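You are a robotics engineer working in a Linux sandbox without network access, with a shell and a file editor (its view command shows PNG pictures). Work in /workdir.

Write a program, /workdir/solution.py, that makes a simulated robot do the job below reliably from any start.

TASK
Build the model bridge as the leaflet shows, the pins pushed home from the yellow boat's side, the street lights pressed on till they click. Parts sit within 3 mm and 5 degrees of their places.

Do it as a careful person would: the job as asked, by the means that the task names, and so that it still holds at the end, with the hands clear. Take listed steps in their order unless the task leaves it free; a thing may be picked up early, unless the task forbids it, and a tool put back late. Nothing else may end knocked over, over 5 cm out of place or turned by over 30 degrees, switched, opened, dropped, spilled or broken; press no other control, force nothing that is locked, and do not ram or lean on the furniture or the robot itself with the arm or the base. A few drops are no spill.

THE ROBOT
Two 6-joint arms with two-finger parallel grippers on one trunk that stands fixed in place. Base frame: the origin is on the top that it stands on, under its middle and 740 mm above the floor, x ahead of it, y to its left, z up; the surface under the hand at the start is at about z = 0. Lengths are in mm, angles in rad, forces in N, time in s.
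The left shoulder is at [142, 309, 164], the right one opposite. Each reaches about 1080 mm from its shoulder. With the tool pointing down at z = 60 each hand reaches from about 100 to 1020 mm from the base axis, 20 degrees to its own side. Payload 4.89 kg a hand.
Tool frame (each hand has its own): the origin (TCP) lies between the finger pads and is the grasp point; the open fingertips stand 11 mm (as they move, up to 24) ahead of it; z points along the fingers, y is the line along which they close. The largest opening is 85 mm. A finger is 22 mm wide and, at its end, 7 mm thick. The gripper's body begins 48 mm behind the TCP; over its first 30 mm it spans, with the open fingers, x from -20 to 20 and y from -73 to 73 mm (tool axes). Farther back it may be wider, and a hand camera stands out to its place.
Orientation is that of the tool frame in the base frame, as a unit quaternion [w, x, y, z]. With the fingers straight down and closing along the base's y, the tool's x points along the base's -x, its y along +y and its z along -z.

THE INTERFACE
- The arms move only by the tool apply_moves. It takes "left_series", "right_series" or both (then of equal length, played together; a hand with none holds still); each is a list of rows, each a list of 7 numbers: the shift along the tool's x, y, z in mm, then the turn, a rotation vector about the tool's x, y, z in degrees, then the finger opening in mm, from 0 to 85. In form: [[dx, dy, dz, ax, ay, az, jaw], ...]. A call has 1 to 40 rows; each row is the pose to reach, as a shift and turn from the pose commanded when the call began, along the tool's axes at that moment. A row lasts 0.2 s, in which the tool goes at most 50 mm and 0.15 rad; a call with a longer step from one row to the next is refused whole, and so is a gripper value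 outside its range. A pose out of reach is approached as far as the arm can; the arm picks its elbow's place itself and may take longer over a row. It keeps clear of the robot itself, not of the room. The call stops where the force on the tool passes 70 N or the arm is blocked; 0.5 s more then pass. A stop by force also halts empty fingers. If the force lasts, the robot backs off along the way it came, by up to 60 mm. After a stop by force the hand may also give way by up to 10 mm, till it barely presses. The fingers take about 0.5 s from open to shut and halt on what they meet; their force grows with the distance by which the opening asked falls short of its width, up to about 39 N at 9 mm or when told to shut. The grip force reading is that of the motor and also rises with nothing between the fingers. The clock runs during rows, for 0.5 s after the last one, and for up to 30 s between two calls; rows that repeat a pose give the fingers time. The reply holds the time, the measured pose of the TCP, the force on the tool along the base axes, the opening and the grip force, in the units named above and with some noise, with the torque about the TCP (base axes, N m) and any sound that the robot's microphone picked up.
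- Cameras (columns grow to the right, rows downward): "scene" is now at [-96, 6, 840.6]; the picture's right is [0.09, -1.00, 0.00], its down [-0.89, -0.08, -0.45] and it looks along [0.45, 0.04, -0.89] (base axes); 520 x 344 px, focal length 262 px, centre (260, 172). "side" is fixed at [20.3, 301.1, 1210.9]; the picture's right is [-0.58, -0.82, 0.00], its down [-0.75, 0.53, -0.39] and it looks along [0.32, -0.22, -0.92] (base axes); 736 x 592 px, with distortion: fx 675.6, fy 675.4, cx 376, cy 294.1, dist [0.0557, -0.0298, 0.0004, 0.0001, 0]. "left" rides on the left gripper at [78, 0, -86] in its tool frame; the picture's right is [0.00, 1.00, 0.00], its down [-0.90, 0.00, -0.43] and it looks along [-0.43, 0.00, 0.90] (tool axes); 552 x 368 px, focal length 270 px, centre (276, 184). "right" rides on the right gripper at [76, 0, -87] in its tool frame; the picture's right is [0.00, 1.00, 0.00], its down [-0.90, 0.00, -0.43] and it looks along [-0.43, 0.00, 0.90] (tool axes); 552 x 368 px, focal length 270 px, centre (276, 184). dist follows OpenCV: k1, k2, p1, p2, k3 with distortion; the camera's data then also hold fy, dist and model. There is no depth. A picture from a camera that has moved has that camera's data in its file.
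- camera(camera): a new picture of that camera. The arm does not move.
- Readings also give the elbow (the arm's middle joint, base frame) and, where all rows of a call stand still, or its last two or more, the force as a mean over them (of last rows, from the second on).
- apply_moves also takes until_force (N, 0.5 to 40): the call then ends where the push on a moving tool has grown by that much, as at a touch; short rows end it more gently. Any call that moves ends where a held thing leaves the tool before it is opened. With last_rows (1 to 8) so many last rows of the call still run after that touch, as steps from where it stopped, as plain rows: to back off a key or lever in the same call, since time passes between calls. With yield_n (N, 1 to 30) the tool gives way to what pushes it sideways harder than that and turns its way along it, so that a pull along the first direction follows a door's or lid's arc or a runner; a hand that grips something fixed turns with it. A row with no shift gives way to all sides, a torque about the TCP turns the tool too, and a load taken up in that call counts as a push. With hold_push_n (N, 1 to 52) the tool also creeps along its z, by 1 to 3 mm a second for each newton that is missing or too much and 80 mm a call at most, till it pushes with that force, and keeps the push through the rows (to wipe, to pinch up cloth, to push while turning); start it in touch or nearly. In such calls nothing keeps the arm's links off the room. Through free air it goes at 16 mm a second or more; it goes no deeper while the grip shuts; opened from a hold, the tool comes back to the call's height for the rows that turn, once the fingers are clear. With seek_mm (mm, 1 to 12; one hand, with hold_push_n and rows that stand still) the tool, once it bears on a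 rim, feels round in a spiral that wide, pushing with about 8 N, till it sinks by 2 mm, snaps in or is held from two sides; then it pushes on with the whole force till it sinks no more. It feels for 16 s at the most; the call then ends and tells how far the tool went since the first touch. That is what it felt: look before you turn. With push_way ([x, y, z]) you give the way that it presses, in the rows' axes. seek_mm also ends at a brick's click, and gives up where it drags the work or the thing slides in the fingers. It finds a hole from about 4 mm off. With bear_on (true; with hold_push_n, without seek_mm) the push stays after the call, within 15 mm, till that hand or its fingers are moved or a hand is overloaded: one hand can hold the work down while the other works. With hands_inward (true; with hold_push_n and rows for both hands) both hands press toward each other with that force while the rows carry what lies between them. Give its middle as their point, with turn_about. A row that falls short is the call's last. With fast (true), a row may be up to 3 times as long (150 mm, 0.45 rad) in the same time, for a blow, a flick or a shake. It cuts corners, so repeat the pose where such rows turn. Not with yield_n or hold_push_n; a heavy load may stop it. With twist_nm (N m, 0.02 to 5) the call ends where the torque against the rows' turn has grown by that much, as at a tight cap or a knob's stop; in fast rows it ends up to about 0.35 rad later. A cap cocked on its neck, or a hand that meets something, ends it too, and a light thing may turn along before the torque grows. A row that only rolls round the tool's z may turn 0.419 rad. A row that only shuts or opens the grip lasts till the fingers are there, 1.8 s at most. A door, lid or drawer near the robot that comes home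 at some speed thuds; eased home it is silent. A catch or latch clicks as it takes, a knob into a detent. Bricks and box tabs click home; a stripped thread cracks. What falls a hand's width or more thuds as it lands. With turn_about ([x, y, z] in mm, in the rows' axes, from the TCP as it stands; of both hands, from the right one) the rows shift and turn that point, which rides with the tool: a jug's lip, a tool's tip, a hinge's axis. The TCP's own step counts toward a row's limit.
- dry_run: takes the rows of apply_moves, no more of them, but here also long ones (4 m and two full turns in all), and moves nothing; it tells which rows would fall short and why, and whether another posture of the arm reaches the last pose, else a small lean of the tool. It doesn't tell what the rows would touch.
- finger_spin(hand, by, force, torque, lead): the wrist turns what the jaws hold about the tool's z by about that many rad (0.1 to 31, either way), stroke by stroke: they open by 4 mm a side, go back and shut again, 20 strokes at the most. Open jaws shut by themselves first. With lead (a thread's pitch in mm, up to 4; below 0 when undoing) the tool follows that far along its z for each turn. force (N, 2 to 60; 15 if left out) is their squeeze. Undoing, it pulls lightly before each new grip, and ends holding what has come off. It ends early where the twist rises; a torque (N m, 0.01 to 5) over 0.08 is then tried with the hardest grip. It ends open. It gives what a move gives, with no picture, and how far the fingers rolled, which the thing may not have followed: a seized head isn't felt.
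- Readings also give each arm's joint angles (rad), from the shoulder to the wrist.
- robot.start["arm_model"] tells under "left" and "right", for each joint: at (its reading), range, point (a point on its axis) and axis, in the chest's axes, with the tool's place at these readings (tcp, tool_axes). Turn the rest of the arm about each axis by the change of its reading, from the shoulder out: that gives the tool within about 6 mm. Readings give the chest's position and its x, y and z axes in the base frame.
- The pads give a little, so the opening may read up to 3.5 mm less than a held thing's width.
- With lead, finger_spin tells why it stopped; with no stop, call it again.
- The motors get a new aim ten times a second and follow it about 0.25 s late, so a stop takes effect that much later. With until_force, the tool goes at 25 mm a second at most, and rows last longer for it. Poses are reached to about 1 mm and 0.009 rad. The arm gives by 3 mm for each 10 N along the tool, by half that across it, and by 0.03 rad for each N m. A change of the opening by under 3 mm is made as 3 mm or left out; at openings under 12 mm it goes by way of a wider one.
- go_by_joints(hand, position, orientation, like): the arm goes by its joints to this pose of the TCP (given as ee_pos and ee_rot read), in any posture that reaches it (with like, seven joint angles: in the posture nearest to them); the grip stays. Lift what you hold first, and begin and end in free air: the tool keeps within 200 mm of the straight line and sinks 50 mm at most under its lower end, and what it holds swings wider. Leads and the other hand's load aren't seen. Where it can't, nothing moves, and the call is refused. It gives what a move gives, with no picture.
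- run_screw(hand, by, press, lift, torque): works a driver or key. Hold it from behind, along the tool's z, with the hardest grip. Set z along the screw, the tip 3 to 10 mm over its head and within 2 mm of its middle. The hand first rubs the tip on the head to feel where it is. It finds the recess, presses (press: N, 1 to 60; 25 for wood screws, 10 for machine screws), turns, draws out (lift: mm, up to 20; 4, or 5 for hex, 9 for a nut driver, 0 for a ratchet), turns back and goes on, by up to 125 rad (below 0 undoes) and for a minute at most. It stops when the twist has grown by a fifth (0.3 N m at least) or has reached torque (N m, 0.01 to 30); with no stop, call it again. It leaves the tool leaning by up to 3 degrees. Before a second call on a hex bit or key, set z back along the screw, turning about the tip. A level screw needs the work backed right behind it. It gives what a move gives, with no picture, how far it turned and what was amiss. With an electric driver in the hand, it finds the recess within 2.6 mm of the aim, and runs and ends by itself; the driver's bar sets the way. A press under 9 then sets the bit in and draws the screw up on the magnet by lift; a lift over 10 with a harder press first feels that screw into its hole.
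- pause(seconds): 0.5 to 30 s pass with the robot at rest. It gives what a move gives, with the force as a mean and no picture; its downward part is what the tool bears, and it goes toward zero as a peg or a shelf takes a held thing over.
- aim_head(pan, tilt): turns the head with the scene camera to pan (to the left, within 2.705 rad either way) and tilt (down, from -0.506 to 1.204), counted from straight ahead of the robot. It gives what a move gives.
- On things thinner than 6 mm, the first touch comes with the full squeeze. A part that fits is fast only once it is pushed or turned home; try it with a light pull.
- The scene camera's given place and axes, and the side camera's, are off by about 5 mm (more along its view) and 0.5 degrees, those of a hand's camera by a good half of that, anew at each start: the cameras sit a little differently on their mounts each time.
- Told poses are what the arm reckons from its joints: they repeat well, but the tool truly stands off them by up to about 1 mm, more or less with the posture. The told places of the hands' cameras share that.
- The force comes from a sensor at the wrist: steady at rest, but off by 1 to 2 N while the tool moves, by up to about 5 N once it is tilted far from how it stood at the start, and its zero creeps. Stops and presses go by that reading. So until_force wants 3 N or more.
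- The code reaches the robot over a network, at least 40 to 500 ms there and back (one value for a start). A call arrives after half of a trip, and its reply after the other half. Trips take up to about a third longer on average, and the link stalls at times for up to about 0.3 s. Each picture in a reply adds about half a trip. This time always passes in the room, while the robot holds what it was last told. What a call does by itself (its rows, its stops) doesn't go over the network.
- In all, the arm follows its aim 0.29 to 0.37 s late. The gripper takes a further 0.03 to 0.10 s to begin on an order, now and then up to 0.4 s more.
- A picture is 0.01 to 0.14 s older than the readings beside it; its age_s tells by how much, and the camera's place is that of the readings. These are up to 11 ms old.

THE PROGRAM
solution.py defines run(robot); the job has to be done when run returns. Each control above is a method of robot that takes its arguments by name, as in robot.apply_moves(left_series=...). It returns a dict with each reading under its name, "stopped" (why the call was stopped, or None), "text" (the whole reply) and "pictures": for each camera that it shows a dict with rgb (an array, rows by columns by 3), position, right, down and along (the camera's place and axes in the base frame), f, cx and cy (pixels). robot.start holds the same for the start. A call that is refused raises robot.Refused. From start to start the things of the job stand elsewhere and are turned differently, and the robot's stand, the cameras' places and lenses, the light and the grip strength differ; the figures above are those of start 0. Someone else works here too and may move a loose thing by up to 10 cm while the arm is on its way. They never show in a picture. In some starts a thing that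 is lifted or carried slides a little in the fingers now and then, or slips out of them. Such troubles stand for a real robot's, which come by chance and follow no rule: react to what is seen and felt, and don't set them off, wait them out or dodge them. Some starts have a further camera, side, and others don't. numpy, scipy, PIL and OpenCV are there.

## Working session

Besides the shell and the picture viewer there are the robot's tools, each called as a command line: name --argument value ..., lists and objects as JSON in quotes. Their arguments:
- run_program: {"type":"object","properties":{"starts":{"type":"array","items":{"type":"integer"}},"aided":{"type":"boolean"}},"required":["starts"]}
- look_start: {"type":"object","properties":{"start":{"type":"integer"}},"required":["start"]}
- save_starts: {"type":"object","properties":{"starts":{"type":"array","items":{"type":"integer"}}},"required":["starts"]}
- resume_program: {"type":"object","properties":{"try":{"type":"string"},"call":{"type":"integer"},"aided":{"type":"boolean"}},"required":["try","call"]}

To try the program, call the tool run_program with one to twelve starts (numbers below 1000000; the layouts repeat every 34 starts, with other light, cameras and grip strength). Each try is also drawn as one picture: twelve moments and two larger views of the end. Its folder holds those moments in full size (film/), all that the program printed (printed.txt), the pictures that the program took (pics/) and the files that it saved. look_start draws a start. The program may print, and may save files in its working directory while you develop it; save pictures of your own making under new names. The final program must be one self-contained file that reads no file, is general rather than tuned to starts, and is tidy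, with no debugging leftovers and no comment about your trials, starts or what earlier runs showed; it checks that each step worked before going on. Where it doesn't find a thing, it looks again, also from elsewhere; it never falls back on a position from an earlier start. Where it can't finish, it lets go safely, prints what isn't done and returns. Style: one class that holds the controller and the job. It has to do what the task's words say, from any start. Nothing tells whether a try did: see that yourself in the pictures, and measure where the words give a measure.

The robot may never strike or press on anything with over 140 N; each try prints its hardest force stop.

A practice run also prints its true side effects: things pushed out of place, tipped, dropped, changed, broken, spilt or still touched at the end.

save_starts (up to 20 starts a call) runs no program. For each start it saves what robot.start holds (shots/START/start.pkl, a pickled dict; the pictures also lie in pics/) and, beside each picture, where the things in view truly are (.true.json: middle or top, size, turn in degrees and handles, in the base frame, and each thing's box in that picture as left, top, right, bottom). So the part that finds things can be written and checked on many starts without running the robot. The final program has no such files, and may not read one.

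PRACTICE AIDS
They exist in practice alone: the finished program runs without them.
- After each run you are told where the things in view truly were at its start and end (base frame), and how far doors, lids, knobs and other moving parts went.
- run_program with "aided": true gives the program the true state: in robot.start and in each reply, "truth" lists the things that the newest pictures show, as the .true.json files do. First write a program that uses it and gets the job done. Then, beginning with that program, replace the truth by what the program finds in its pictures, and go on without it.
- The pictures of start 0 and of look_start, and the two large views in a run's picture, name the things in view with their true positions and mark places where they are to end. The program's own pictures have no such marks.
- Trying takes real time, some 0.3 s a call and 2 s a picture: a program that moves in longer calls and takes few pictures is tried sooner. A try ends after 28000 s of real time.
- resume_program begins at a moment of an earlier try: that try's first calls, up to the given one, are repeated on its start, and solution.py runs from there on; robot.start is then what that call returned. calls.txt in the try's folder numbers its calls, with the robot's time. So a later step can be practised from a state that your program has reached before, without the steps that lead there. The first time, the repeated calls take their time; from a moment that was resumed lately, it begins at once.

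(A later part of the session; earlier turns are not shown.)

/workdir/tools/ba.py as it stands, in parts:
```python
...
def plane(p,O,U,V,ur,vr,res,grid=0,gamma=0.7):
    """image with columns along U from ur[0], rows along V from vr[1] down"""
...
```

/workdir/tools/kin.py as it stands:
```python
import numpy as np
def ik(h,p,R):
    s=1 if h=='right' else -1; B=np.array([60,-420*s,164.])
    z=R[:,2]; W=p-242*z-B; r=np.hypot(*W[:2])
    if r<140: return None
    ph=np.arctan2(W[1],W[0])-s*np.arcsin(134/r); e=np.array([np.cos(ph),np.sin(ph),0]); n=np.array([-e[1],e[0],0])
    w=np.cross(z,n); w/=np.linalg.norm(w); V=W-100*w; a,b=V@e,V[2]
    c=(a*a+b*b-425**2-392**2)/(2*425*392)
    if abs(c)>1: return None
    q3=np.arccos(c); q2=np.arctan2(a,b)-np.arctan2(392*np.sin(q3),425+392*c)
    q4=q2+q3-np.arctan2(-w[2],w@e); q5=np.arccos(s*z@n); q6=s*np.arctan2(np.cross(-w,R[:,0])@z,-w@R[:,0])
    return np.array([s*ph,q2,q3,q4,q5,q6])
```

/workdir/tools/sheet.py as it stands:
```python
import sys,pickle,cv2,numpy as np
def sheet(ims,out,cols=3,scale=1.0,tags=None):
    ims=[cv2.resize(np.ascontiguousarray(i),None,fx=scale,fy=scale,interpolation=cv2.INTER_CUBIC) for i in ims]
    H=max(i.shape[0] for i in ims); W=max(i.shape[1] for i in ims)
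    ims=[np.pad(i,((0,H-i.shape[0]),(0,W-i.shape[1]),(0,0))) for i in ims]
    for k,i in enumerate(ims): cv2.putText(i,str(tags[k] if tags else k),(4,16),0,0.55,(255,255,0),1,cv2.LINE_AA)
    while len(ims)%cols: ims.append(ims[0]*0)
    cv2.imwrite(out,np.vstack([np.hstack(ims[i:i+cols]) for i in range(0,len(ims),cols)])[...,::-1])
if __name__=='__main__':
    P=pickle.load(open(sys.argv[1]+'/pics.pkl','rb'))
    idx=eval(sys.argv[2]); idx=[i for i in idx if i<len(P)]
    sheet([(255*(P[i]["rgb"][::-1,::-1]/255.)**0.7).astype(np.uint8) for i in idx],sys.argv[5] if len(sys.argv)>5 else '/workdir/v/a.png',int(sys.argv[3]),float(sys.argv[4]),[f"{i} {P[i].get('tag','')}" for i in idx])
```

View /workdir/v/a.png

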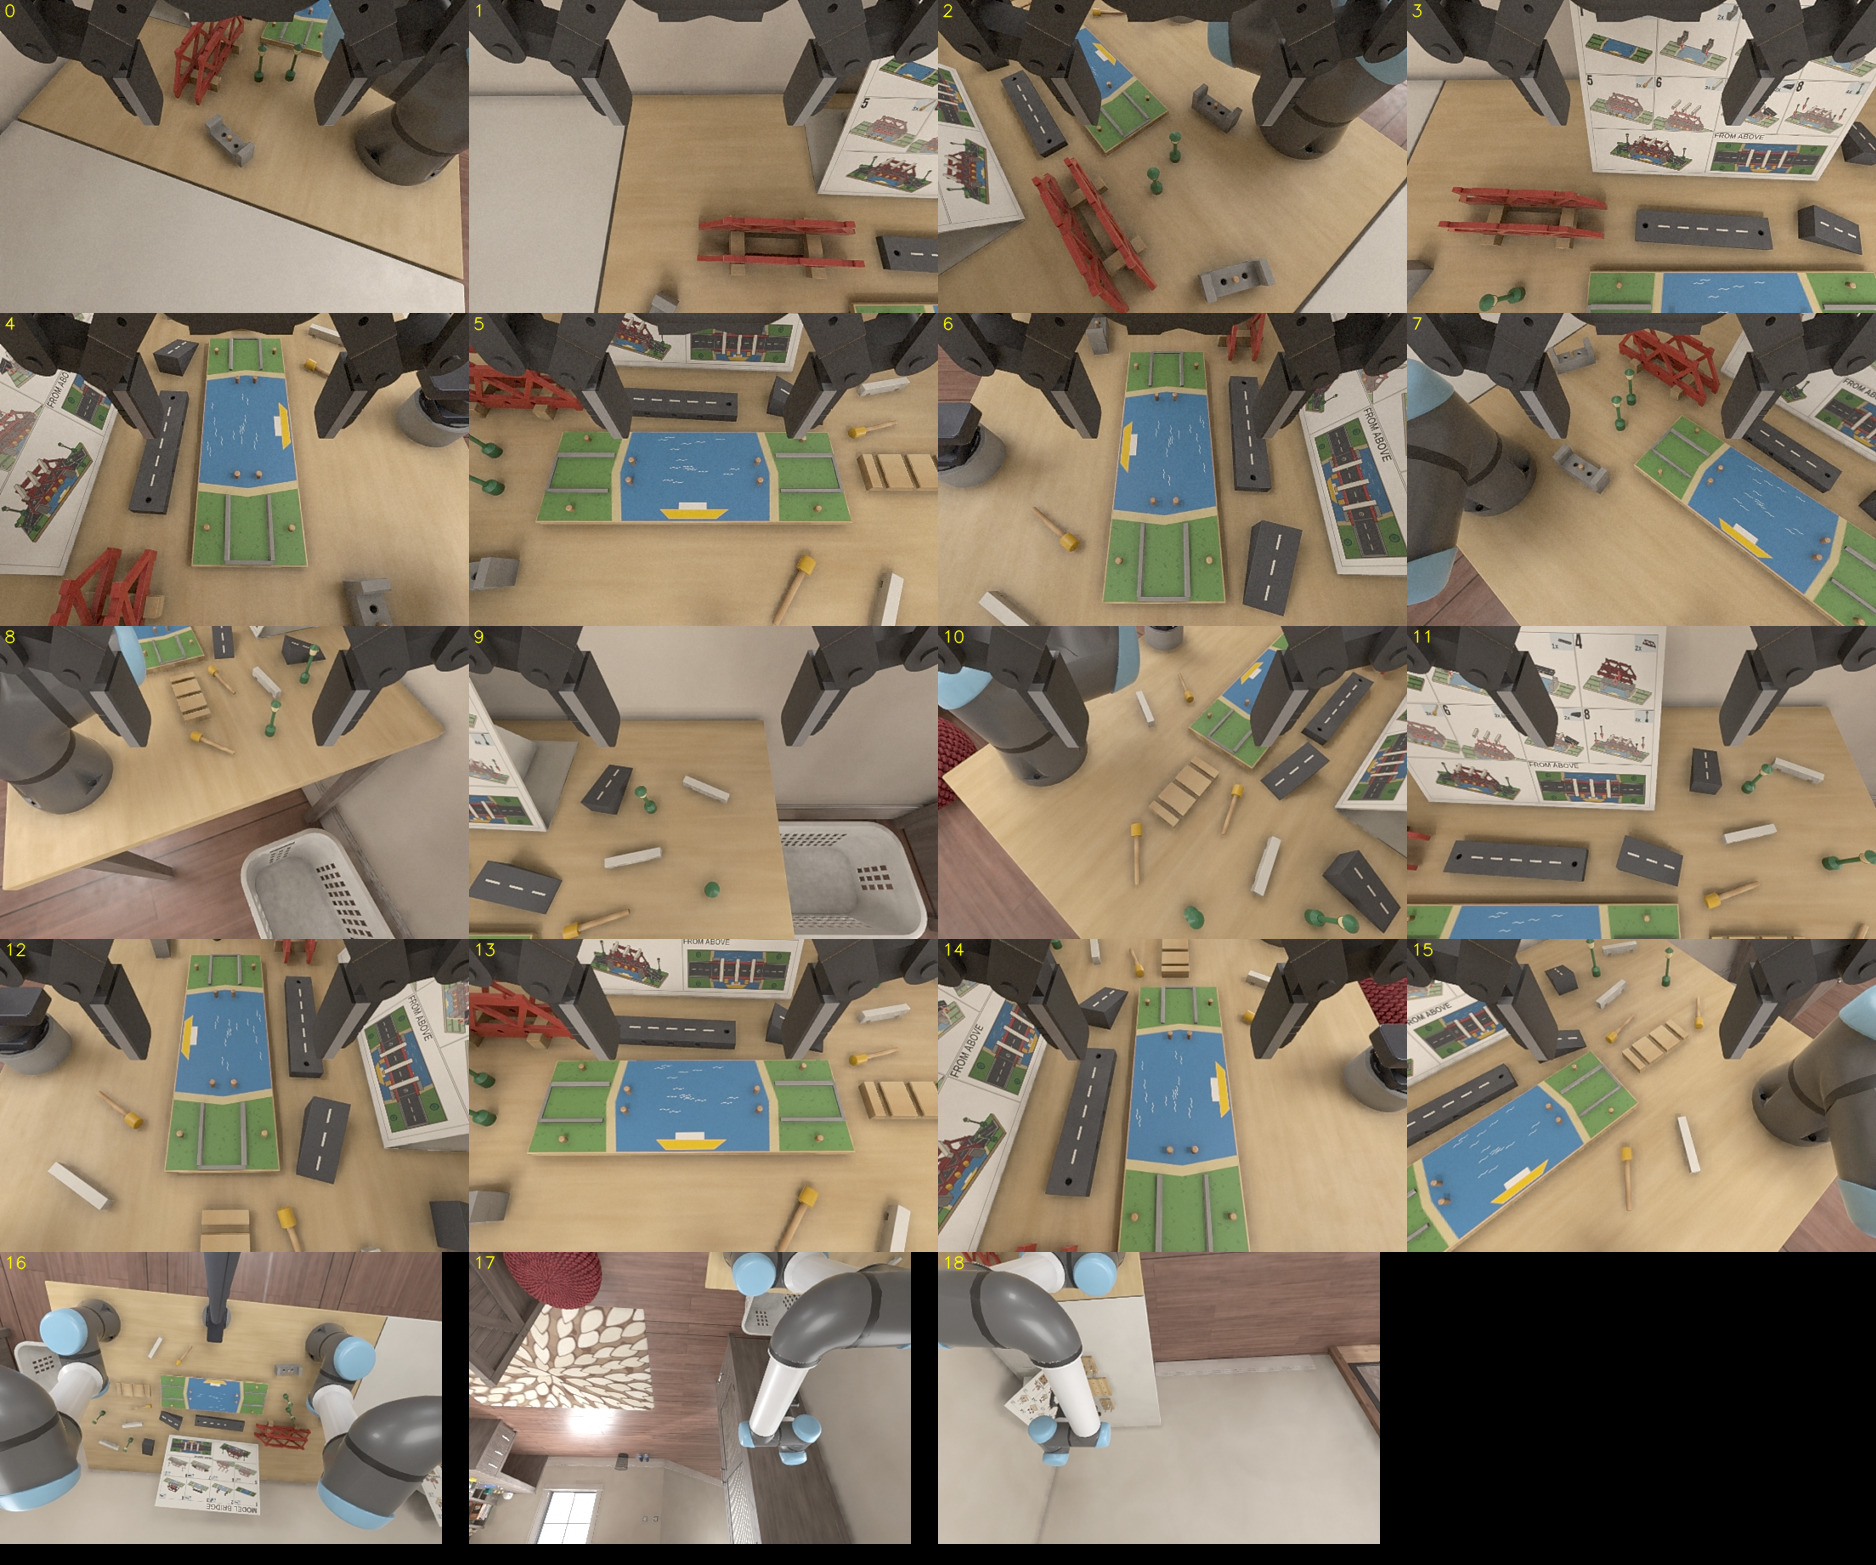

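```bash
cd /workdir && mkdir -p src && cat > src/a_geometry.py <<'E'
"""Builds the model bridge of the leaflet with two arms.

The hand cameras are calibrated on the printed base plate. Things are found by their colour and
measured by fitting their edges. Grasps and paths are planned against a model of the scene, parts
are seated by feel, and each one is checked by sight before the next is begun.

Lengths are in mm. Poses are 4 x 4 matrices. The plate's frame lies on the table under its middle,
with x pointing away from the yellow boat and y along the road.
"""
import itertools
from functools import lru_cache
from types import SimpleNamespace as Record

import cv2
import numpy as np
from scipy.spatial import ConvexHull
from scipy.spatial.transform import Rotation

X, Y, Z = np.eye(3)


# ---------------------------------------------------------------------------------------- geometry

def pose(x=0.0, y=0.0, z=0.0, rx=0.0, ry=0.0, rz=0.0):
    """A turn about x, y and z (degrees, in this order), followed by a shift."""
    result = np.eye(4)
    if rx or ry or rz:
        result[:3, :3] = Rotation.from_euler("xyz", [rx, ry, rz], degrees=True).as_matrix()
    result[:3, 3] = x, y, z
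    return result


def twist(change):
    """The pose for a shift and a rotation vector (rad), given as six numbers."""
    result = pose(*change[:3])
    result[:3, :3] = cv2.Rodrigues(np.asarray(change[3:6], float))[0]
    return result


def inverse(frame):
    result = np.eye(4)
    result[:3, :3] = frame[:3, :3].T
    result[:3, 3] = -frame[:3, 3] @ frame[:3, :3]
    return result


def carry(frame, points):
    return np.asarray(points) @ frame[:3, :3].T + frame[:3, 3]


def unit(vectors):
    return vectors / (np.linalg.norm(vectors, axis=-1, keepdims=True) + 1e-12)


def turn_of(frame):
    return Rotation.from_matrix(frame[..., :3, :3]).as_rotvec()


def box(xs, ys, zs):
    return np.array(list(itertools.product(xs, ys, zs)), float)


def prism(profile, axis, ends):
    return np.array([np.insert(np.array(corner, float), axis, end) for corner in profile for end in ends])


def circle(radius, a=0.0, b=0.0, sides=16):
    angles = (np.arange(sides) + 0.5) * 2 * np.pi / sides
    return np.c_[a + radius * np.cos(angles), b + radius * np.sin(angles)]


def turned(axis, *rings):
    """The corners of a turned piece, from rings given as (place along the axis, radius)."""
    return np.vstack([prism(circle(radius * 1.005), axis, [at]) for at, radius in rings])


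def bar(start, end, width):
    side = unit(np.subtract(end, start))[::-1] * [width / 2, -width / 2]
    return [start + side, start - side, end - side, end + side]


def stroke(profile, axis, at, facing=1, closed=False):
    """Lines drawn on a face, as (start, end, the face's normal)."""
    points = prism(profile, axis, [at])
    ends = np.roll(points, -1, axis=0) if closed else points[1:]
    return [(a, b, np.eye(3)[axis] * facing) for a, b in zip(points, ends)]


def make_shape(pieces, lines=(), spacing=3.0):
    """A shape made of convex pieces, each (colour, corners), with samples of its edges and skin."""
    planes, edges, skin, colours = [], [], [], []
    chance = np.random.default_rng(0)

    def sample_edge(a, b, normals, widths, sharp):
        count = max(1, round(np.linalg.norm(b - a) / spacing))
        for share in (np.arange(count) + 0.5) / count:
            edges.append([*(a + share * (b - a)), *unit(b - a), *normals[0], *normals[1], *widths, sharp])

    for colour, corners in pieces:
        hull = ConvexHull(corners)
        planes.append(np.unique(hull.equations.round(5) + 0.0, axis=0))
        for face, triangle in enumerate(hull.simplices):
            a, b, c = corners[triangle]
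            count = int(np.linalg.norm(np.cross(b - a, c - a)) / (8 * spacing ** 2) + chance.random())
            skin += [[*point, *hull.equations[face, :3]] for point in chance.dirichlet([1] * 3, count) @ [a, b, c]]
            colours += [colour] * count
            for opposite, other in enumerate(hull.neighbors[face]):
                pair = hull.equations[[face, other]]
                bend = pair[0, :3] @ pair[1, :3]
                if other > face and bend < 0.9999:
                    a, b = corners[np.delete(triangle, opposite)]
                    away = np.linalg.norm(np.cross(corners - a, unit(b - a)), axis=1)
                    widths = [away[abs(corners @ plane[:3] + plane[3]) < 1e-3].max() for plane in pair]
                    sample_edge(a, b, pair[:, :3], widths, bend < 0.8)
    for a, b, normal in lines:
        sample_edge(a, b, [normal, normal], [20, 20], True)

    corners = np.vstack([piece for _, piece in pieces])
    middle = (corners.min(0) + corners.max(0)) / 2
    shape = Record(pieces=pieces, corners=corners, middle=middle, planes=np.vstack(planes).astype(np.float32),
                   firsts=np.cumsum([0] + [len(group) for group in planes[:-1]]),
                   radius=np.linalg.norm(corners - middle, axis=1).max())
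    edges, skin = np.array(edges), np.array(skin)
    across = 0.3 * (edges[:, 6:9] - edges[:, 9:12])
    seam = np.minimum(distance_to(shape, edges[:, :3] + across), distance_to(shape, edges[:, :3] - across)) < -0.05
    outside = distance_to(shape, skin[:, :3] + 0.3 * skin[:, 3:]) > 0
    shape.edges, shape.skin, shape.colours = edges[~seam], skin[outside], np.array(colours)[outside]
    return shape


def distance_to(shape, points):
    """A lower bound of each point's distance from a shape, in the shape's frame; negative inside."""
    heights = shape.planes[:, :3] @ np.asarray(points, np.float32).T + shape.planes[:, 3:]
    return np.min([group.max(0) for group in np.split(heights, shape.firsts[1:])], axis=0)


def blocked_by(shape, eye, points, swell):
    """Which sight lines from an eye to points pass through a shape that is swollen by some mm."""
    normals, offsets = shape.planes[:, :3], shape.planes[:, 3:] - np.float32(swell)
    near = normals @ np.asarray(eye, np.float32)[:, None] + offsets
    far = normals @ np.asarray(points, np.float32).T + offsets
    crossing = np.abs(near) / np.maximum(np.sign(near) * (near - far), 1e-6)
    enter, leave = np.where(near > 0, crossing, 0), np.where(near > 0, 1, np.minimum(crossing, 1))
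    groups = zip(np.split(enter, shape.firsts[1:]), np.split(leave, shape.firsts[1:]))
    return np.any([a.max(0) < b.min(0) for a, b in groups], axis=0)


E
cat > src/b_shapes.py <<'E'
# ----------------------------------------------------------------------------------------- the kit

PLATE_TOP = 16.0
SIDES = (-1, 1)


def plate_shape():
    top = PLATE_TOP
    pieces = [("print", box((-75, 75), (-222, 222), (0, top)))]
    for a, b in itertools.product(SIDES, SIDES):
        pieces.append(("", box((a * 26, a * 32), (b * 125, b * 213), (top, top + 5))))
        pieces += [("", turned(2, (top, 4), (top + 12, 4)) + (a * x, b * y, 0)) for x, y in ((16, 95), (56, 172))]
    pieces += [("", box((-31, 31), (b * 213, b * 218), (top, top + 3))) for b in SIDES]
    print_lines = [
        [(73.7, 220), (73.7, 119)], [(73.7, 104), (73.7, -100)], [(73.7, -115), (73.7, -220)],
        [(-73.7, 220), (-73.7, 115)], [(-73.7, 100), (-73.7, 45)], [(-73.7, -45), (-73.7, -104)],
        [(-73.7, -119), (-73.7, -220)],
        [(73, 118.3), (0, 127), (-73, 114)], [(73, 105), (0, 114), (-73, 101)],
        [(73, -114), (0, -127), (-73, -118.3)], [(73, -101), (0, -114), (-73, -105)],
        [(-57, 22.2), (-57, 48.5), (-70.5, 35), (-70.5, -31), (-57, -48.5), (-57, -18), (-46.5, -18),
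         (-46.5, 22.2), (-57, 22.2)]]
    shape = make_shape(pieces, [line for path in print_lines for line in stroke(path, 2, top)], spacing=4.0)
    shape.edges = shape.edges[(shape.edges[:, 6:9] == shape.edges[:, 9:12]).all(1)]
    return shape


def pier_shape():
    cheek = np.array([(34.2, 26), (47, 26), (47, 48), (36.4, 48), (34.2, 45.5)])
    pieces = [("grey", box((-47, 47), (-16, 16), (0, 26))), ("", turned(2, (26, 4), (37, 4), (38, 3)))]
    pieces += [("grey", prism(cheek * (side, 1), 1, (-16, 16))) for side in SIDES]
    return make_shape(pieces)


def deck_shape():
    holes = [line for side in SIDES for line in stroke(circle(5, 0, side * 95), 2, 18, closed=True)]
    return make_shape([("black", box((-25, 25), (-111, 111), (0, 18)))], holes)


def truss_shape():
    spans = [((-124, 124), (5, 25)), ((-78, 78), (0, 5)), ((-88, 88), (73, 83))]
    pieces, holes = [], []
    for s in SIDES:
        spans += [((s * 112, s * 124), (0, 5)), ((s * 7.5, s * 60.5), (83, 88)), ((s * 75.5, s * 88), (83, 88))]
        joints = np.array([(118, 22), (80, 76), (40, 22), (0, 76)]) * (s, 1)
        pieces += [("red", prism(bar(a, b, 8), 0, (-4, 4))) for a, b in zip(joints, joints[1:])]
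        holes += [line for y in (-46, 0, 46) for line in stroke(circle(5, y, 14), 0, s * 4, s, closed=True)]
    return make_shape(pieces + [("red", box((-4, 4), ys, zs)) for ys, zs in spans], holes, spacing=4.0)


def pin_shape():
    return make_shape([("yellow", turned(0, (-20, 9), (0, 9))), ("", turned(0, (0, 4), (70, 4), (73, 2.5)))],
                      spacing=2.0)


def brace_shape():
    feet = [("white", box(xs, (-7, 7), (0, 5))) for xs in ((-45, -34.5), (-24.8, 24.8), (34.5, 45))]
    return make_shape(feet + [("white", box((-45, 45), (-7, 7), (5, 18)))], spacing=2.5)


def ramp_shape():
    return make_shape([("black", prism([(-50, 0), (50, 0), (50, 3), (-50, 44)], 0, (-25, 25)))])


def light_shape():
    return make_shape([("green", turned(2, (0, 10), (16, 10), (23, 3.2))), ("green", turned(2, (23, 3.2), (69, 3.2))),
                       ("", turned(2, (69, 6.3), (80, 7.5))), ("green", turned(2, (80, 9.3), (88, 1)))], spacing=2.0)


def leaflet_shape():
    return make_shape([("white", prism([(0, 0), (3, 0), (150, 258), (147, 258)], 1, (-210, 210))),
                       ("", prism([(3, 0), (170, 0), (110, 190)], 1, (-190, 190)))], spacing=12.0)


def rack_shape():
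    return make_shape([("", box((-50, 50), (side * 50, side * 72), (0, 24))) for side in SIDES], spacing=5.0)


def cradle_shape():
    lands = [("", box((-30, 30), ys, (9, 14))) for ys in ((-65, -51), (-41, -5), (5, 41), (51, 65))]
    return make_shape(lands + [("", box((-30, 30), (-65, 65), (0, 9)))])


def fingertip(gap):
    """How far the fingertips stand ahead of the TCP at an opening."""
    return np.sqrt(57.5 ** 2 - (gap / 2 - 5.6) ** 2) - 33.1


@lru_cache(maxsize=None)
def gripper_shape(gap):
    half, tip = gap / 2, fingertip(gap)
    knuckle = np.array([57 + 0.085 * gap, -64 - 0.27 * gap])
    pieces = [("", prism([(-22, -48), (22, -48), (42, -83), (38, -105), (-38, -105), (-42, -83)], 0, (-13, 13))),
              ("", turned(2, (-160, 38), (-100, 38))), ("", box((-58, -30), (-17, 17), (-122, -83)))]
    for side in SIDES:
        flip = np.array([side, 1])
        joint, heel = np.array([half + 7.5, tip - 44.5]), np.array([half + 24, tip - 50])
        pieces += [("pad", box((-11, 11), (side * half, side * (half + 7)), (tip - 37.5, tip))),
                   ("", box((-7.5, 7.5), (side * (half + 7), side * (half + 13.5)), (tip - 38, tip - 6))),
                   ("", box((-13.5, 13.5), (side * (half + 1.5), side * (half + 15)), (tip - 52, tip - 37.5))),
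                   ("", prism(bar(joint * flip, np.array([13.2, -80]) * flip, 12), 0, (-18.5, 18.5))),
                   ("", prism(bar(joint * flip, heel * flip, 13), 0, (-7, 7))),
                   ("", prism(np.vstack([circle(7.5, *end * flip, 8) for end in (heel, knuckle)]), 0, (-11, 11)))]
    return make_shape(pieces, spacing=6.0)


E
cat > src/d_sight.py <<'E'
    # ------------------------------------------------------------------------------------- sight

    def eye(self, view):
        """Where the camera of a view truly stood."""
        return view.told @ self.mount_error[view.hand]

    @staticmethod
    def pixels(view, points):
        """Columns and rows of points that are given in the camera's frame."""
        return view.f * points[..., :2] / np.maximum(points[..., 2:], 1.0) + view.centre

    def in_sight(self, view, points, apart_from=()):
        """Which points lie in the picture and are not hidden by the robot or by a known thing."""
        eye = self.eye(view)
        spots = self.pixels(view, carry(inverse(eye), points))
        seen = ((spots > 3) & (spots < np.array(view.rgb.shape[1::-1]) - 4)).all(1)
        origin = eye[:3, 3]
        lengths = np.linalg.norm(points - origin, axis=1)
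        rays = (points - origin) / lengths[:, None]

        def passes(centre, radius):
            along = rays @ (centre - origin)
            nearest = np.clip(along, 0, lengths)
            return seen & (np.sum((centre - origin) ** 2) - 2 * nearest * along + nearest ** 2 < radius ** 2)

        for ball in view.balls:
            seen &= ~passes(ball[:3], ball[3] + 4)
        solids = [(gripper_shape(round(view.gap)), view.tool)]
        solids += [(thing.shape, self.pose_in(view, thing)) for thing in self.known(apart_from)]
        for shape, frame in solids:
            near = np.flatnonzero(passes(carry(frame, shape.middle), shape.radius + 2))
            if len(near):
                back = inverse(frame)
                seen[near[blocked_by(shape, carry(back, origin), carry(back, points[near] - 4 * rays[near]), 1.0)]] = False
        return seen

    @staticmethod
    def pose_in(view, thing):
        return view.tool @ inverse(thing.grasp) if thing.hand == view.hand else thing.pose

    def outline(self, view, thing, frame):
        """The samples of a thing's edges that a view should show if the thing had this pose."""
        shape, edges = thing.shape, thing.shape.edges
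        eye = carry(inverse(frame), self.eye(view)[:3, 3])
        rays = eye - edges[:, :3]
        scale = view.f / np.sum(rays ** 2, axis=1)
        first = np.sum(rays * edges[:, 6:9], axis=1) * edges[:, 12] * scale
        second = np.sum(rays * edges[:, 9:12], axis=1) * edges[:, 13] * scale
        edges = edges[(first * second < 0) | ((np.minimum(first, second) > 3.5) & (edges[:, 14] > 0))]
        edges = edges[~blocked_by(shape, eye, edges[:, :3], -0.15)]
        return edges[self.in_sight(view, carry(frame, edges[:, :3]), [thing]), :6]

    def find_edges(self, view, samples, frame, window):
        """Searches across each edge sample (posed in the camera's frame) for the picture's edge."""
        points = carry(frame, samples[:, :3])
        spots = self.pixels(view, points)
        along = unit(self.pixels(view, points + samples[:, 3:] @ frame[:3, :3].T * 0.1) - spots)
        across = along[:, ::-1] * (-1, 1)
        steps = np.arange(-2 * window - 3, 2 * window + 4) / 2
        grid = spots[:, None] + steps[:, None] * across[:, None]
        profile = sum(cv2.remap(view.image, (grid + shift * along[:, None]).astype(np.float32), None, cv2.INTER_CUBIC,
                                borderMode=cv2.BORDER_REPLICATE) for shift in (-1.2, 0, 1.2)) / 3
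        slope = np.linalg.norm(profile[:, 4:] + profile[:, 3:-1] - profile[:, 1:-3] - profile[:, :-4], axis=2) / 3
        before, here, after, steps = slope[:, :-2], slope[:, 1:-1], slope[:, 2:], steps[3:-3]
        merit = np.where((here >= before) & (here > after) & (here > 3), here * np.exp(-1.5 * (steps / window) ** 2), 0)
        best = np.arange(len(merit)), merit.argmax(1)
        bend = np.minimum(before[best] - 2 * here[best] + after[best], -1e-6)
        offset = steps[best[1]] + np.clip(0.25 * (before[best] - after[best]) / bend, -0.25, 0.25)
        weight = np.where(merit[best] > 0, np.minimum(here[best] / 12, 1) ** 2, 0)
        return Record(spots=spots + offset[:, None] * across, across=across, offset=offset, weight=weight)

    def fit(self, sights, poses_for, spreads, windows):
        """Finds the small changes that lay the edge samples of sights, each (view, samples), onto the
        pictures' edges. poses_for(changes) gives each sight's pose in its camera's frame."""
        spreads = np.asarray(spreads, float)
        state = np.zeros(len(spreads))
        used = [index for index, (_, samples) in enumerate(sights) if len(samples) > 3]
        for window in windows:
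            frames = poses_for(state * spreads)
            found = {index: self.find_edges(*sights[index], frames[index], window) for index in used}
            for tolerance in (window / 2, window / 3, window / 4):
                frames = np.array(poses_for(state * spreads))
                rates = np.array([poses_for((state + 1e-3 * step) * spreads) for step in np.eye(len(state))])
                rates = (rates - frames)[:, :, :3].reshape(len(state), -1, 12) / 1e-3
                normal, pull = np.eye(len(state)), state.copy()
                for index, edge in found.items():
                    view, samples = sights[index]
                    points = carry(frames[index], samples[:, :3])
                    miss = np.sum((self.pixels(view, points) - edge.spots) * edge.across, axis=1)
                    gain = np.c_[edge.across, -np.sum(edge.across * points[:, :2], axis=1) / points[:, 2]]
                    gain *= view.f / points[:, 2:]
                    terms = gain[:, :, None] * np.c_[samples[:, :3], np.ones(len(samples))][:, None]
                    slopes = terms.reshape(-1, 12) @ rates[:, index].T
                    weight = edge.weight / (1 + (miss / tolerance) ** 2) ** 2
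                    normal += slopes.T @ (slopes * weight[:, None])
                    pull += slopes.T @ (weight * miss)
                state -= np.linalg.solve(normal, pull)
        return state * spreads

    def calibrate(self, views):
        """Fits the mounting errors of both hand cameras together with the plate's pose."""
        plate = self.plate
        for windows in ((10, 8, 6, 4, 3), (3, 2, 2)):
            def poses_for(change):
                mounts = {hand: twist(change[3 + 6 * index:]) for index, hand in enumerate(HANDS)}
                frame = plate.pose @ twist([*change[:2], 0, 0, 0, change[2]])
                return [inverse(pose(*slack) @ self.eye(view) @ mounts[view.hand]) @ frame
                        for view, slack in zip(views, change[15:].reshape(-1, 3))]

            sights = [(view, self.outline(view, plate, plate.pose)) for view in views]
            spreads = [10, 10, 0.05] + [3, 3, 4, 0.006, 0.006, 0.006] * 2 + [0.4] * 3 * len(views)
            change = self.fit(sights, poses_for, spreads, windows)
            plate.pose = plate.pose @ twist([*change[:2], 0, 0, 0, change[2]])
            for index, hand in enumerate(HANDS):
                self.mount_error[hand] = self.mount_error[hand] @ twist(change[3 + 6 * index:])

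E
cat > tools/off.py <<'E'
# offline harness on the early survey pictures
import sys,pickle,time; sys.path.insert(0,'/workdir/tools')
src=open('/workdir/src/a_geometry.py').read()+open('/workdir/src/b_shapes.py').read()+"\nHANDS=('left','right')\nclass B:\n"+open('/workdir/src/d_sight.py').read()
exec(compile(src,'src','exec'))
from kin import ik
from sheet import sheet
np.set_printoptions(suppress=True,precision=2,linewidth=200)
SH={k:globals()[k+'_shape']() for k in 'plate pier deck truss pin brace ramp light leaflet rack cradle'.split()}
def balls(h,T):
    q=ik(h,T[:3,3],T[:3,:3]); s=1 if h=='right' else -1; Bp=np.array([60,-420*s,164.]); ph=s*q[0]; n=s*np.array([-np.sin(ph),np.cos(ph),0])
    return np.array([[60,y,z,70] for y in(-420,420) for z in (0,50,100,160)]+[[*(Bp+n*d),62] for d in (60,110,160)]+[[0,0,z,60] for z in (0,50,100)])
def true_thing(t):
    k=t['name'].split()[-1]; sh=SH[k]
    T=pose(*t['centre'],rz=t['yaw']+(-90 if k=='ramp' else 90),ry=t['tilt'] if k=='pin' else 0)@pose(*-sh.middle)
    return Record(kind=k,shape=sh,pose=T,hand=None)
def load(run,plate=None):
    P=pickle.load(open(run+'/pics.pkl','rb')); b=B(); b.mount_error={h:np.eye(4) for h in HANDS}; b.things=[]; V=[]
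    b.known=lambda a=():[t for t in b.things if not any(t is x for x in a)]
    mounts={h:[] for h in HANDS}
    for p in P:
        if p['hand'] not in HANDS: continue
        T=np.eye(4); T[:3,:3]=Rotation.from_matrix(np.stack([p['right'],p['down'],p['along']],1)).as_matrix(); T[:3,3]=p['position']
        W=np.eye(4); W[:3,3],W[:3,:3]=p['tcp']; mounts[p['hand']].append(inverse(W)@T)
        V.append(Record(hand=p['hand'],rgb=p['rgb'],image=p['rgb'].astype(np.float32),told=T,gap=p['gap'],f=p['f'],centre=np.array([p['cx'],p['cy']])-.5,balls=balls(p['hand'],W)))
    for v in V: v.tool=v.told@inverse(np.mean(mounts[v.hand],0))
    tr={}
    for p in P:
        for t in p.get('truth') or []: tr[t['name'],tuple(t['centre'])]=t
    b.true=[true_thing(t) for t in tr.values()]
    if plate:
        b.plate=Record(kind='plate',shape=SH['plate'],pose=pose(*plate),hand=None); b.things=[b.plate]; b.calibrate(V)
    return b,V
def draw(b,v,things,scale=2):
    im=cv2.resize((255*(v.rgb/255.)**0.7).astype(np.uint8),None,fx=scale,fy=scale,interpolation=cv2.INTER_CUBIC)
    for t in things:
        s=b.outline(v,t,t.pose)
        for u in b.pixels(v,carry(inverse(b.eye(v))@t.pose,s[:,:3])): cv2.circle(im,tuple((((u+.5)*scale-.5)*16).astype(int)),12,(0,255,255),-1,cv2.LINE_AA,4)
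    return im[::-1,::-1]
RUNS={'runs/004_start0':(315,15),'runs/009_start0':(315,15),'runs/009_start25':(310,110),'runs/009_start31':(318,-82),'runs/009_start14':(318,18)}
E
cat > /tmp/m.py <<'E'
exec(open('tools/off.py').read())
import collections
R=collections.defaultdict(list)
for run,pl in RUNS.items():
    t=time.time(); b,V=load(run,pl); print(run,b.plate.pose[:2,3],np.degrees(turn_of(b.plate.pose))[2].round(2),[(b.mount_error[h][:3,3],np.degrees(turn_of(b.mount_error[h]))) for h in HANDS],round(time.time()-t,1))
    for v in V:
        s=b.outline(v,b.plate,b.plate.pose)
        if len(s)<100: continue
        T0=inverse(b.eye(v))@b.plate.pose
        c=b.fit([(v,s)],lambda c:[T0@twist(c)],[1,1,1,.003,.003,.003],(2,2)); T=T0@twist(c)
        e=b.find_edges(v,s,T,2); n=np.cross(Z,s[:,3:]); g=np.sum((b.pixels(v,carry(T,s[:,:3]+n))-b.pixels(v,carry(T,s[:,:3])))*e.across,1)
        if 'start25' in run: print('  ',v.hand,len(s),c[:3],np.degrees(c[3:]),np.median(abs(e.offset)).round(2))
        for k in range(len(s)):
            if e.weight[k]>.5: R[tuple(s[k,3:5].round(2).tolist())+(round(s[k,:3]@n[k]),)].append((*s[k,:2],*(e.offset[k]/g[k]*n[k,:2])))
for k,v in R.items():
    v=np.array(v); t=v[:,:2]@k[:2]; lo,hi=v[t<=np.percentile(t,30)],v[t>=np.percentile(t,70)]; print(k,np.median(lo,0),np.median(hi,0))
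E
python3 /tmp/m.py
```

```text
runs/004_start0 [315.63  14.83] -0.0 [(array([ 1.24,  4.07, -5.87]), array([0.36, 0.3 , 0.01])), (array([-1.18,  0.32,  1.86]), array([-0.31, -0.  ,  0.32]))] 1.3
runs/009_start0 [315.89  14.99] 0.04 [(array([ 2.45,  3.58, -5.85]), array([ 0.38,  0.15, -0.1 ])), (array([-1.98,  0.5 ,  2.14]), array([-0.24,  0.1 ,  0.34]))] 0.6
runs/009_start25 [315.91 114.68] 0.06 [(array([-0.89, -1.62,  7.56]), array([-0.16, -0.21, -0.07])), (array([-2.62, -1.25, -0.26]), array([-0.17,  0.21,  0.4 ]))] 0.6
   left 144 [ 0.37 -0.62  0.97] [ 0.07 -0.02 -0.08] 0.08
   left 275 [ 0.23 -0.15  0.57] [ 0.04 -0.01 -0.09] 0.1
   left 142 [ 0.02 -0.85 -1.08] [ 0.01  0.03 -0.04] 0.11
   left 366 [-0.15 -0.23  0.3 ] [0.1  0.01 0.01] 0.13
   left 371 [-0.89  0.32 -1.1 ] [0.11 0.17 0.06] 0.22
   left 382 [0.23 0.15 0.1 ] [-0.08 -0.04 -0.01] 0.11
   left 388 [-0.11 -0.22 -1.11] [0.02 0.34 0.02] 0.27
   right 342 [0.33 0.17 0.42] [-0.01  0.06 -0.  ] 0.13
   right 375 [-0.08 -0.08  0.05] [ 0.02 -0.02 -0.01] 0.18
   right 271 [-0.23  0.31  0.01] [ 0.01 -0.01  0.05] 0.11
   right 220 [ 0.11  0.68 -0.89] [0.08 0.15 0.06] 0.16
runs/009_start31 [316.19 -85.57] 0.04 [(array([ 1.05,  2.82, -4.47]), array([-0.08, -0.1 , -0.19])), (array([-0.59,  0.01,  2.9 ]), array([ 0.02,  0.19, -0.1 ]))] 0.6
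runs/009_start14 [316.17  15.15] 0.03 [(array([ 0.79, -1.47, -3.4 ]), array([ 0.09,  0.28, -0.11])), (array([-4.43, -1.52,  1.16]), array([-0.31,  0.18, -0.18]))] 0.6
(0.0, -1.0, 74) [ 73.7  149.3    0.04   0.  ] [  73.7  -149.33    0.05    0.  ]
(0.0, -1.0, -74) [-73.7  165.48   0.06   0.  ] [ -73.7  -165.46    0.05    0.  ]
(-0.99, 0.12, -126) [ 58.81 119.99  -0.01  -0.09] [ 10.14 125.79  -0.01  -0.05]
(-0.98, -0.18, -125) [-11.53 124.95  -0.02   0.11] [-59.55 116.39  -0.02   0.09]
(-0.99, 0.12, -113) [ 62.86 106.25  -0.01  -0.1 ] [ 10.14 112.75  -0.03  -0.24]
(-0.98, -0.18, -112) [ -9.61 112.29   0.02  -0.11] [-59.55 103.39   0.03  -0.18]
(-0.98, -0.18, 125) [  63.39 -115.71   -0.      0.01] [   9.61 -125.29   -0.01    0.05]
(-0.99, 0.12, 126) [ -14.19 -125.31   -0.01   -0.12] [ -58.81 -119.99   -0.01   -0.08]
(-0.98, -0.18, 112) [  61.47 -103.05   -0.06    0.31] [  13.45 -111.61   -0.05    0.28]
(-0.99, 0.12, 113) [ -14.19 -112.25    0.01    0.1 ] [ -62.86 -106.25   -0.     -0.03]
(0.0, 1.0, 57) [-57.   -38.97  -0.35   0.  ] [-57.    39.11  -0.33   0.  ]
(-0.71, -0.71, -75) [-59.7   45.8   -0.51   0.51] [-67.8   37.7   -0.35   0.35]
(0.0, -1.0, -70) [-70.5   24.69  -0.62   0.  ] [-70.5  -20.69  -0.56   0.  ]
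(0.61, -0.79, -75) [-68.25 -33.92  -0.41  -0.32] [-59.25 -45.58  -0.7   -0.54]
(1.0, 0.0, -18) [-55.25 -18.     0.     0.39] [-48.25 -18.     0.     0.41]
(0.0, 1.0, 46) [-46.5  -11.97  -0.71   0.  ] [-46.5   16.17  -0.71   0.  ]
(-1.0, 0.0, -22) [-48.25  22.2    0.    -0.02] [-55.25  22.2    0.    -0.  ]
```

```bash
cd /workdir; ls; ls src tools runs
```

```text
cal0.pkl
pics
runs
shots
solution.py
src
start0
tools
v
runs:
003_start0
004_start0
005_start0
006_start0
007_start0
008_start0
009_start0
009_start14
009_start25
009_start31

src:
a_geometry.py
b_shapes.py
d_sight.py

tools:
ba.py
cam.py
exbase.py
fitself.py
kin.py
off.py
sheet.py
truth.py
```

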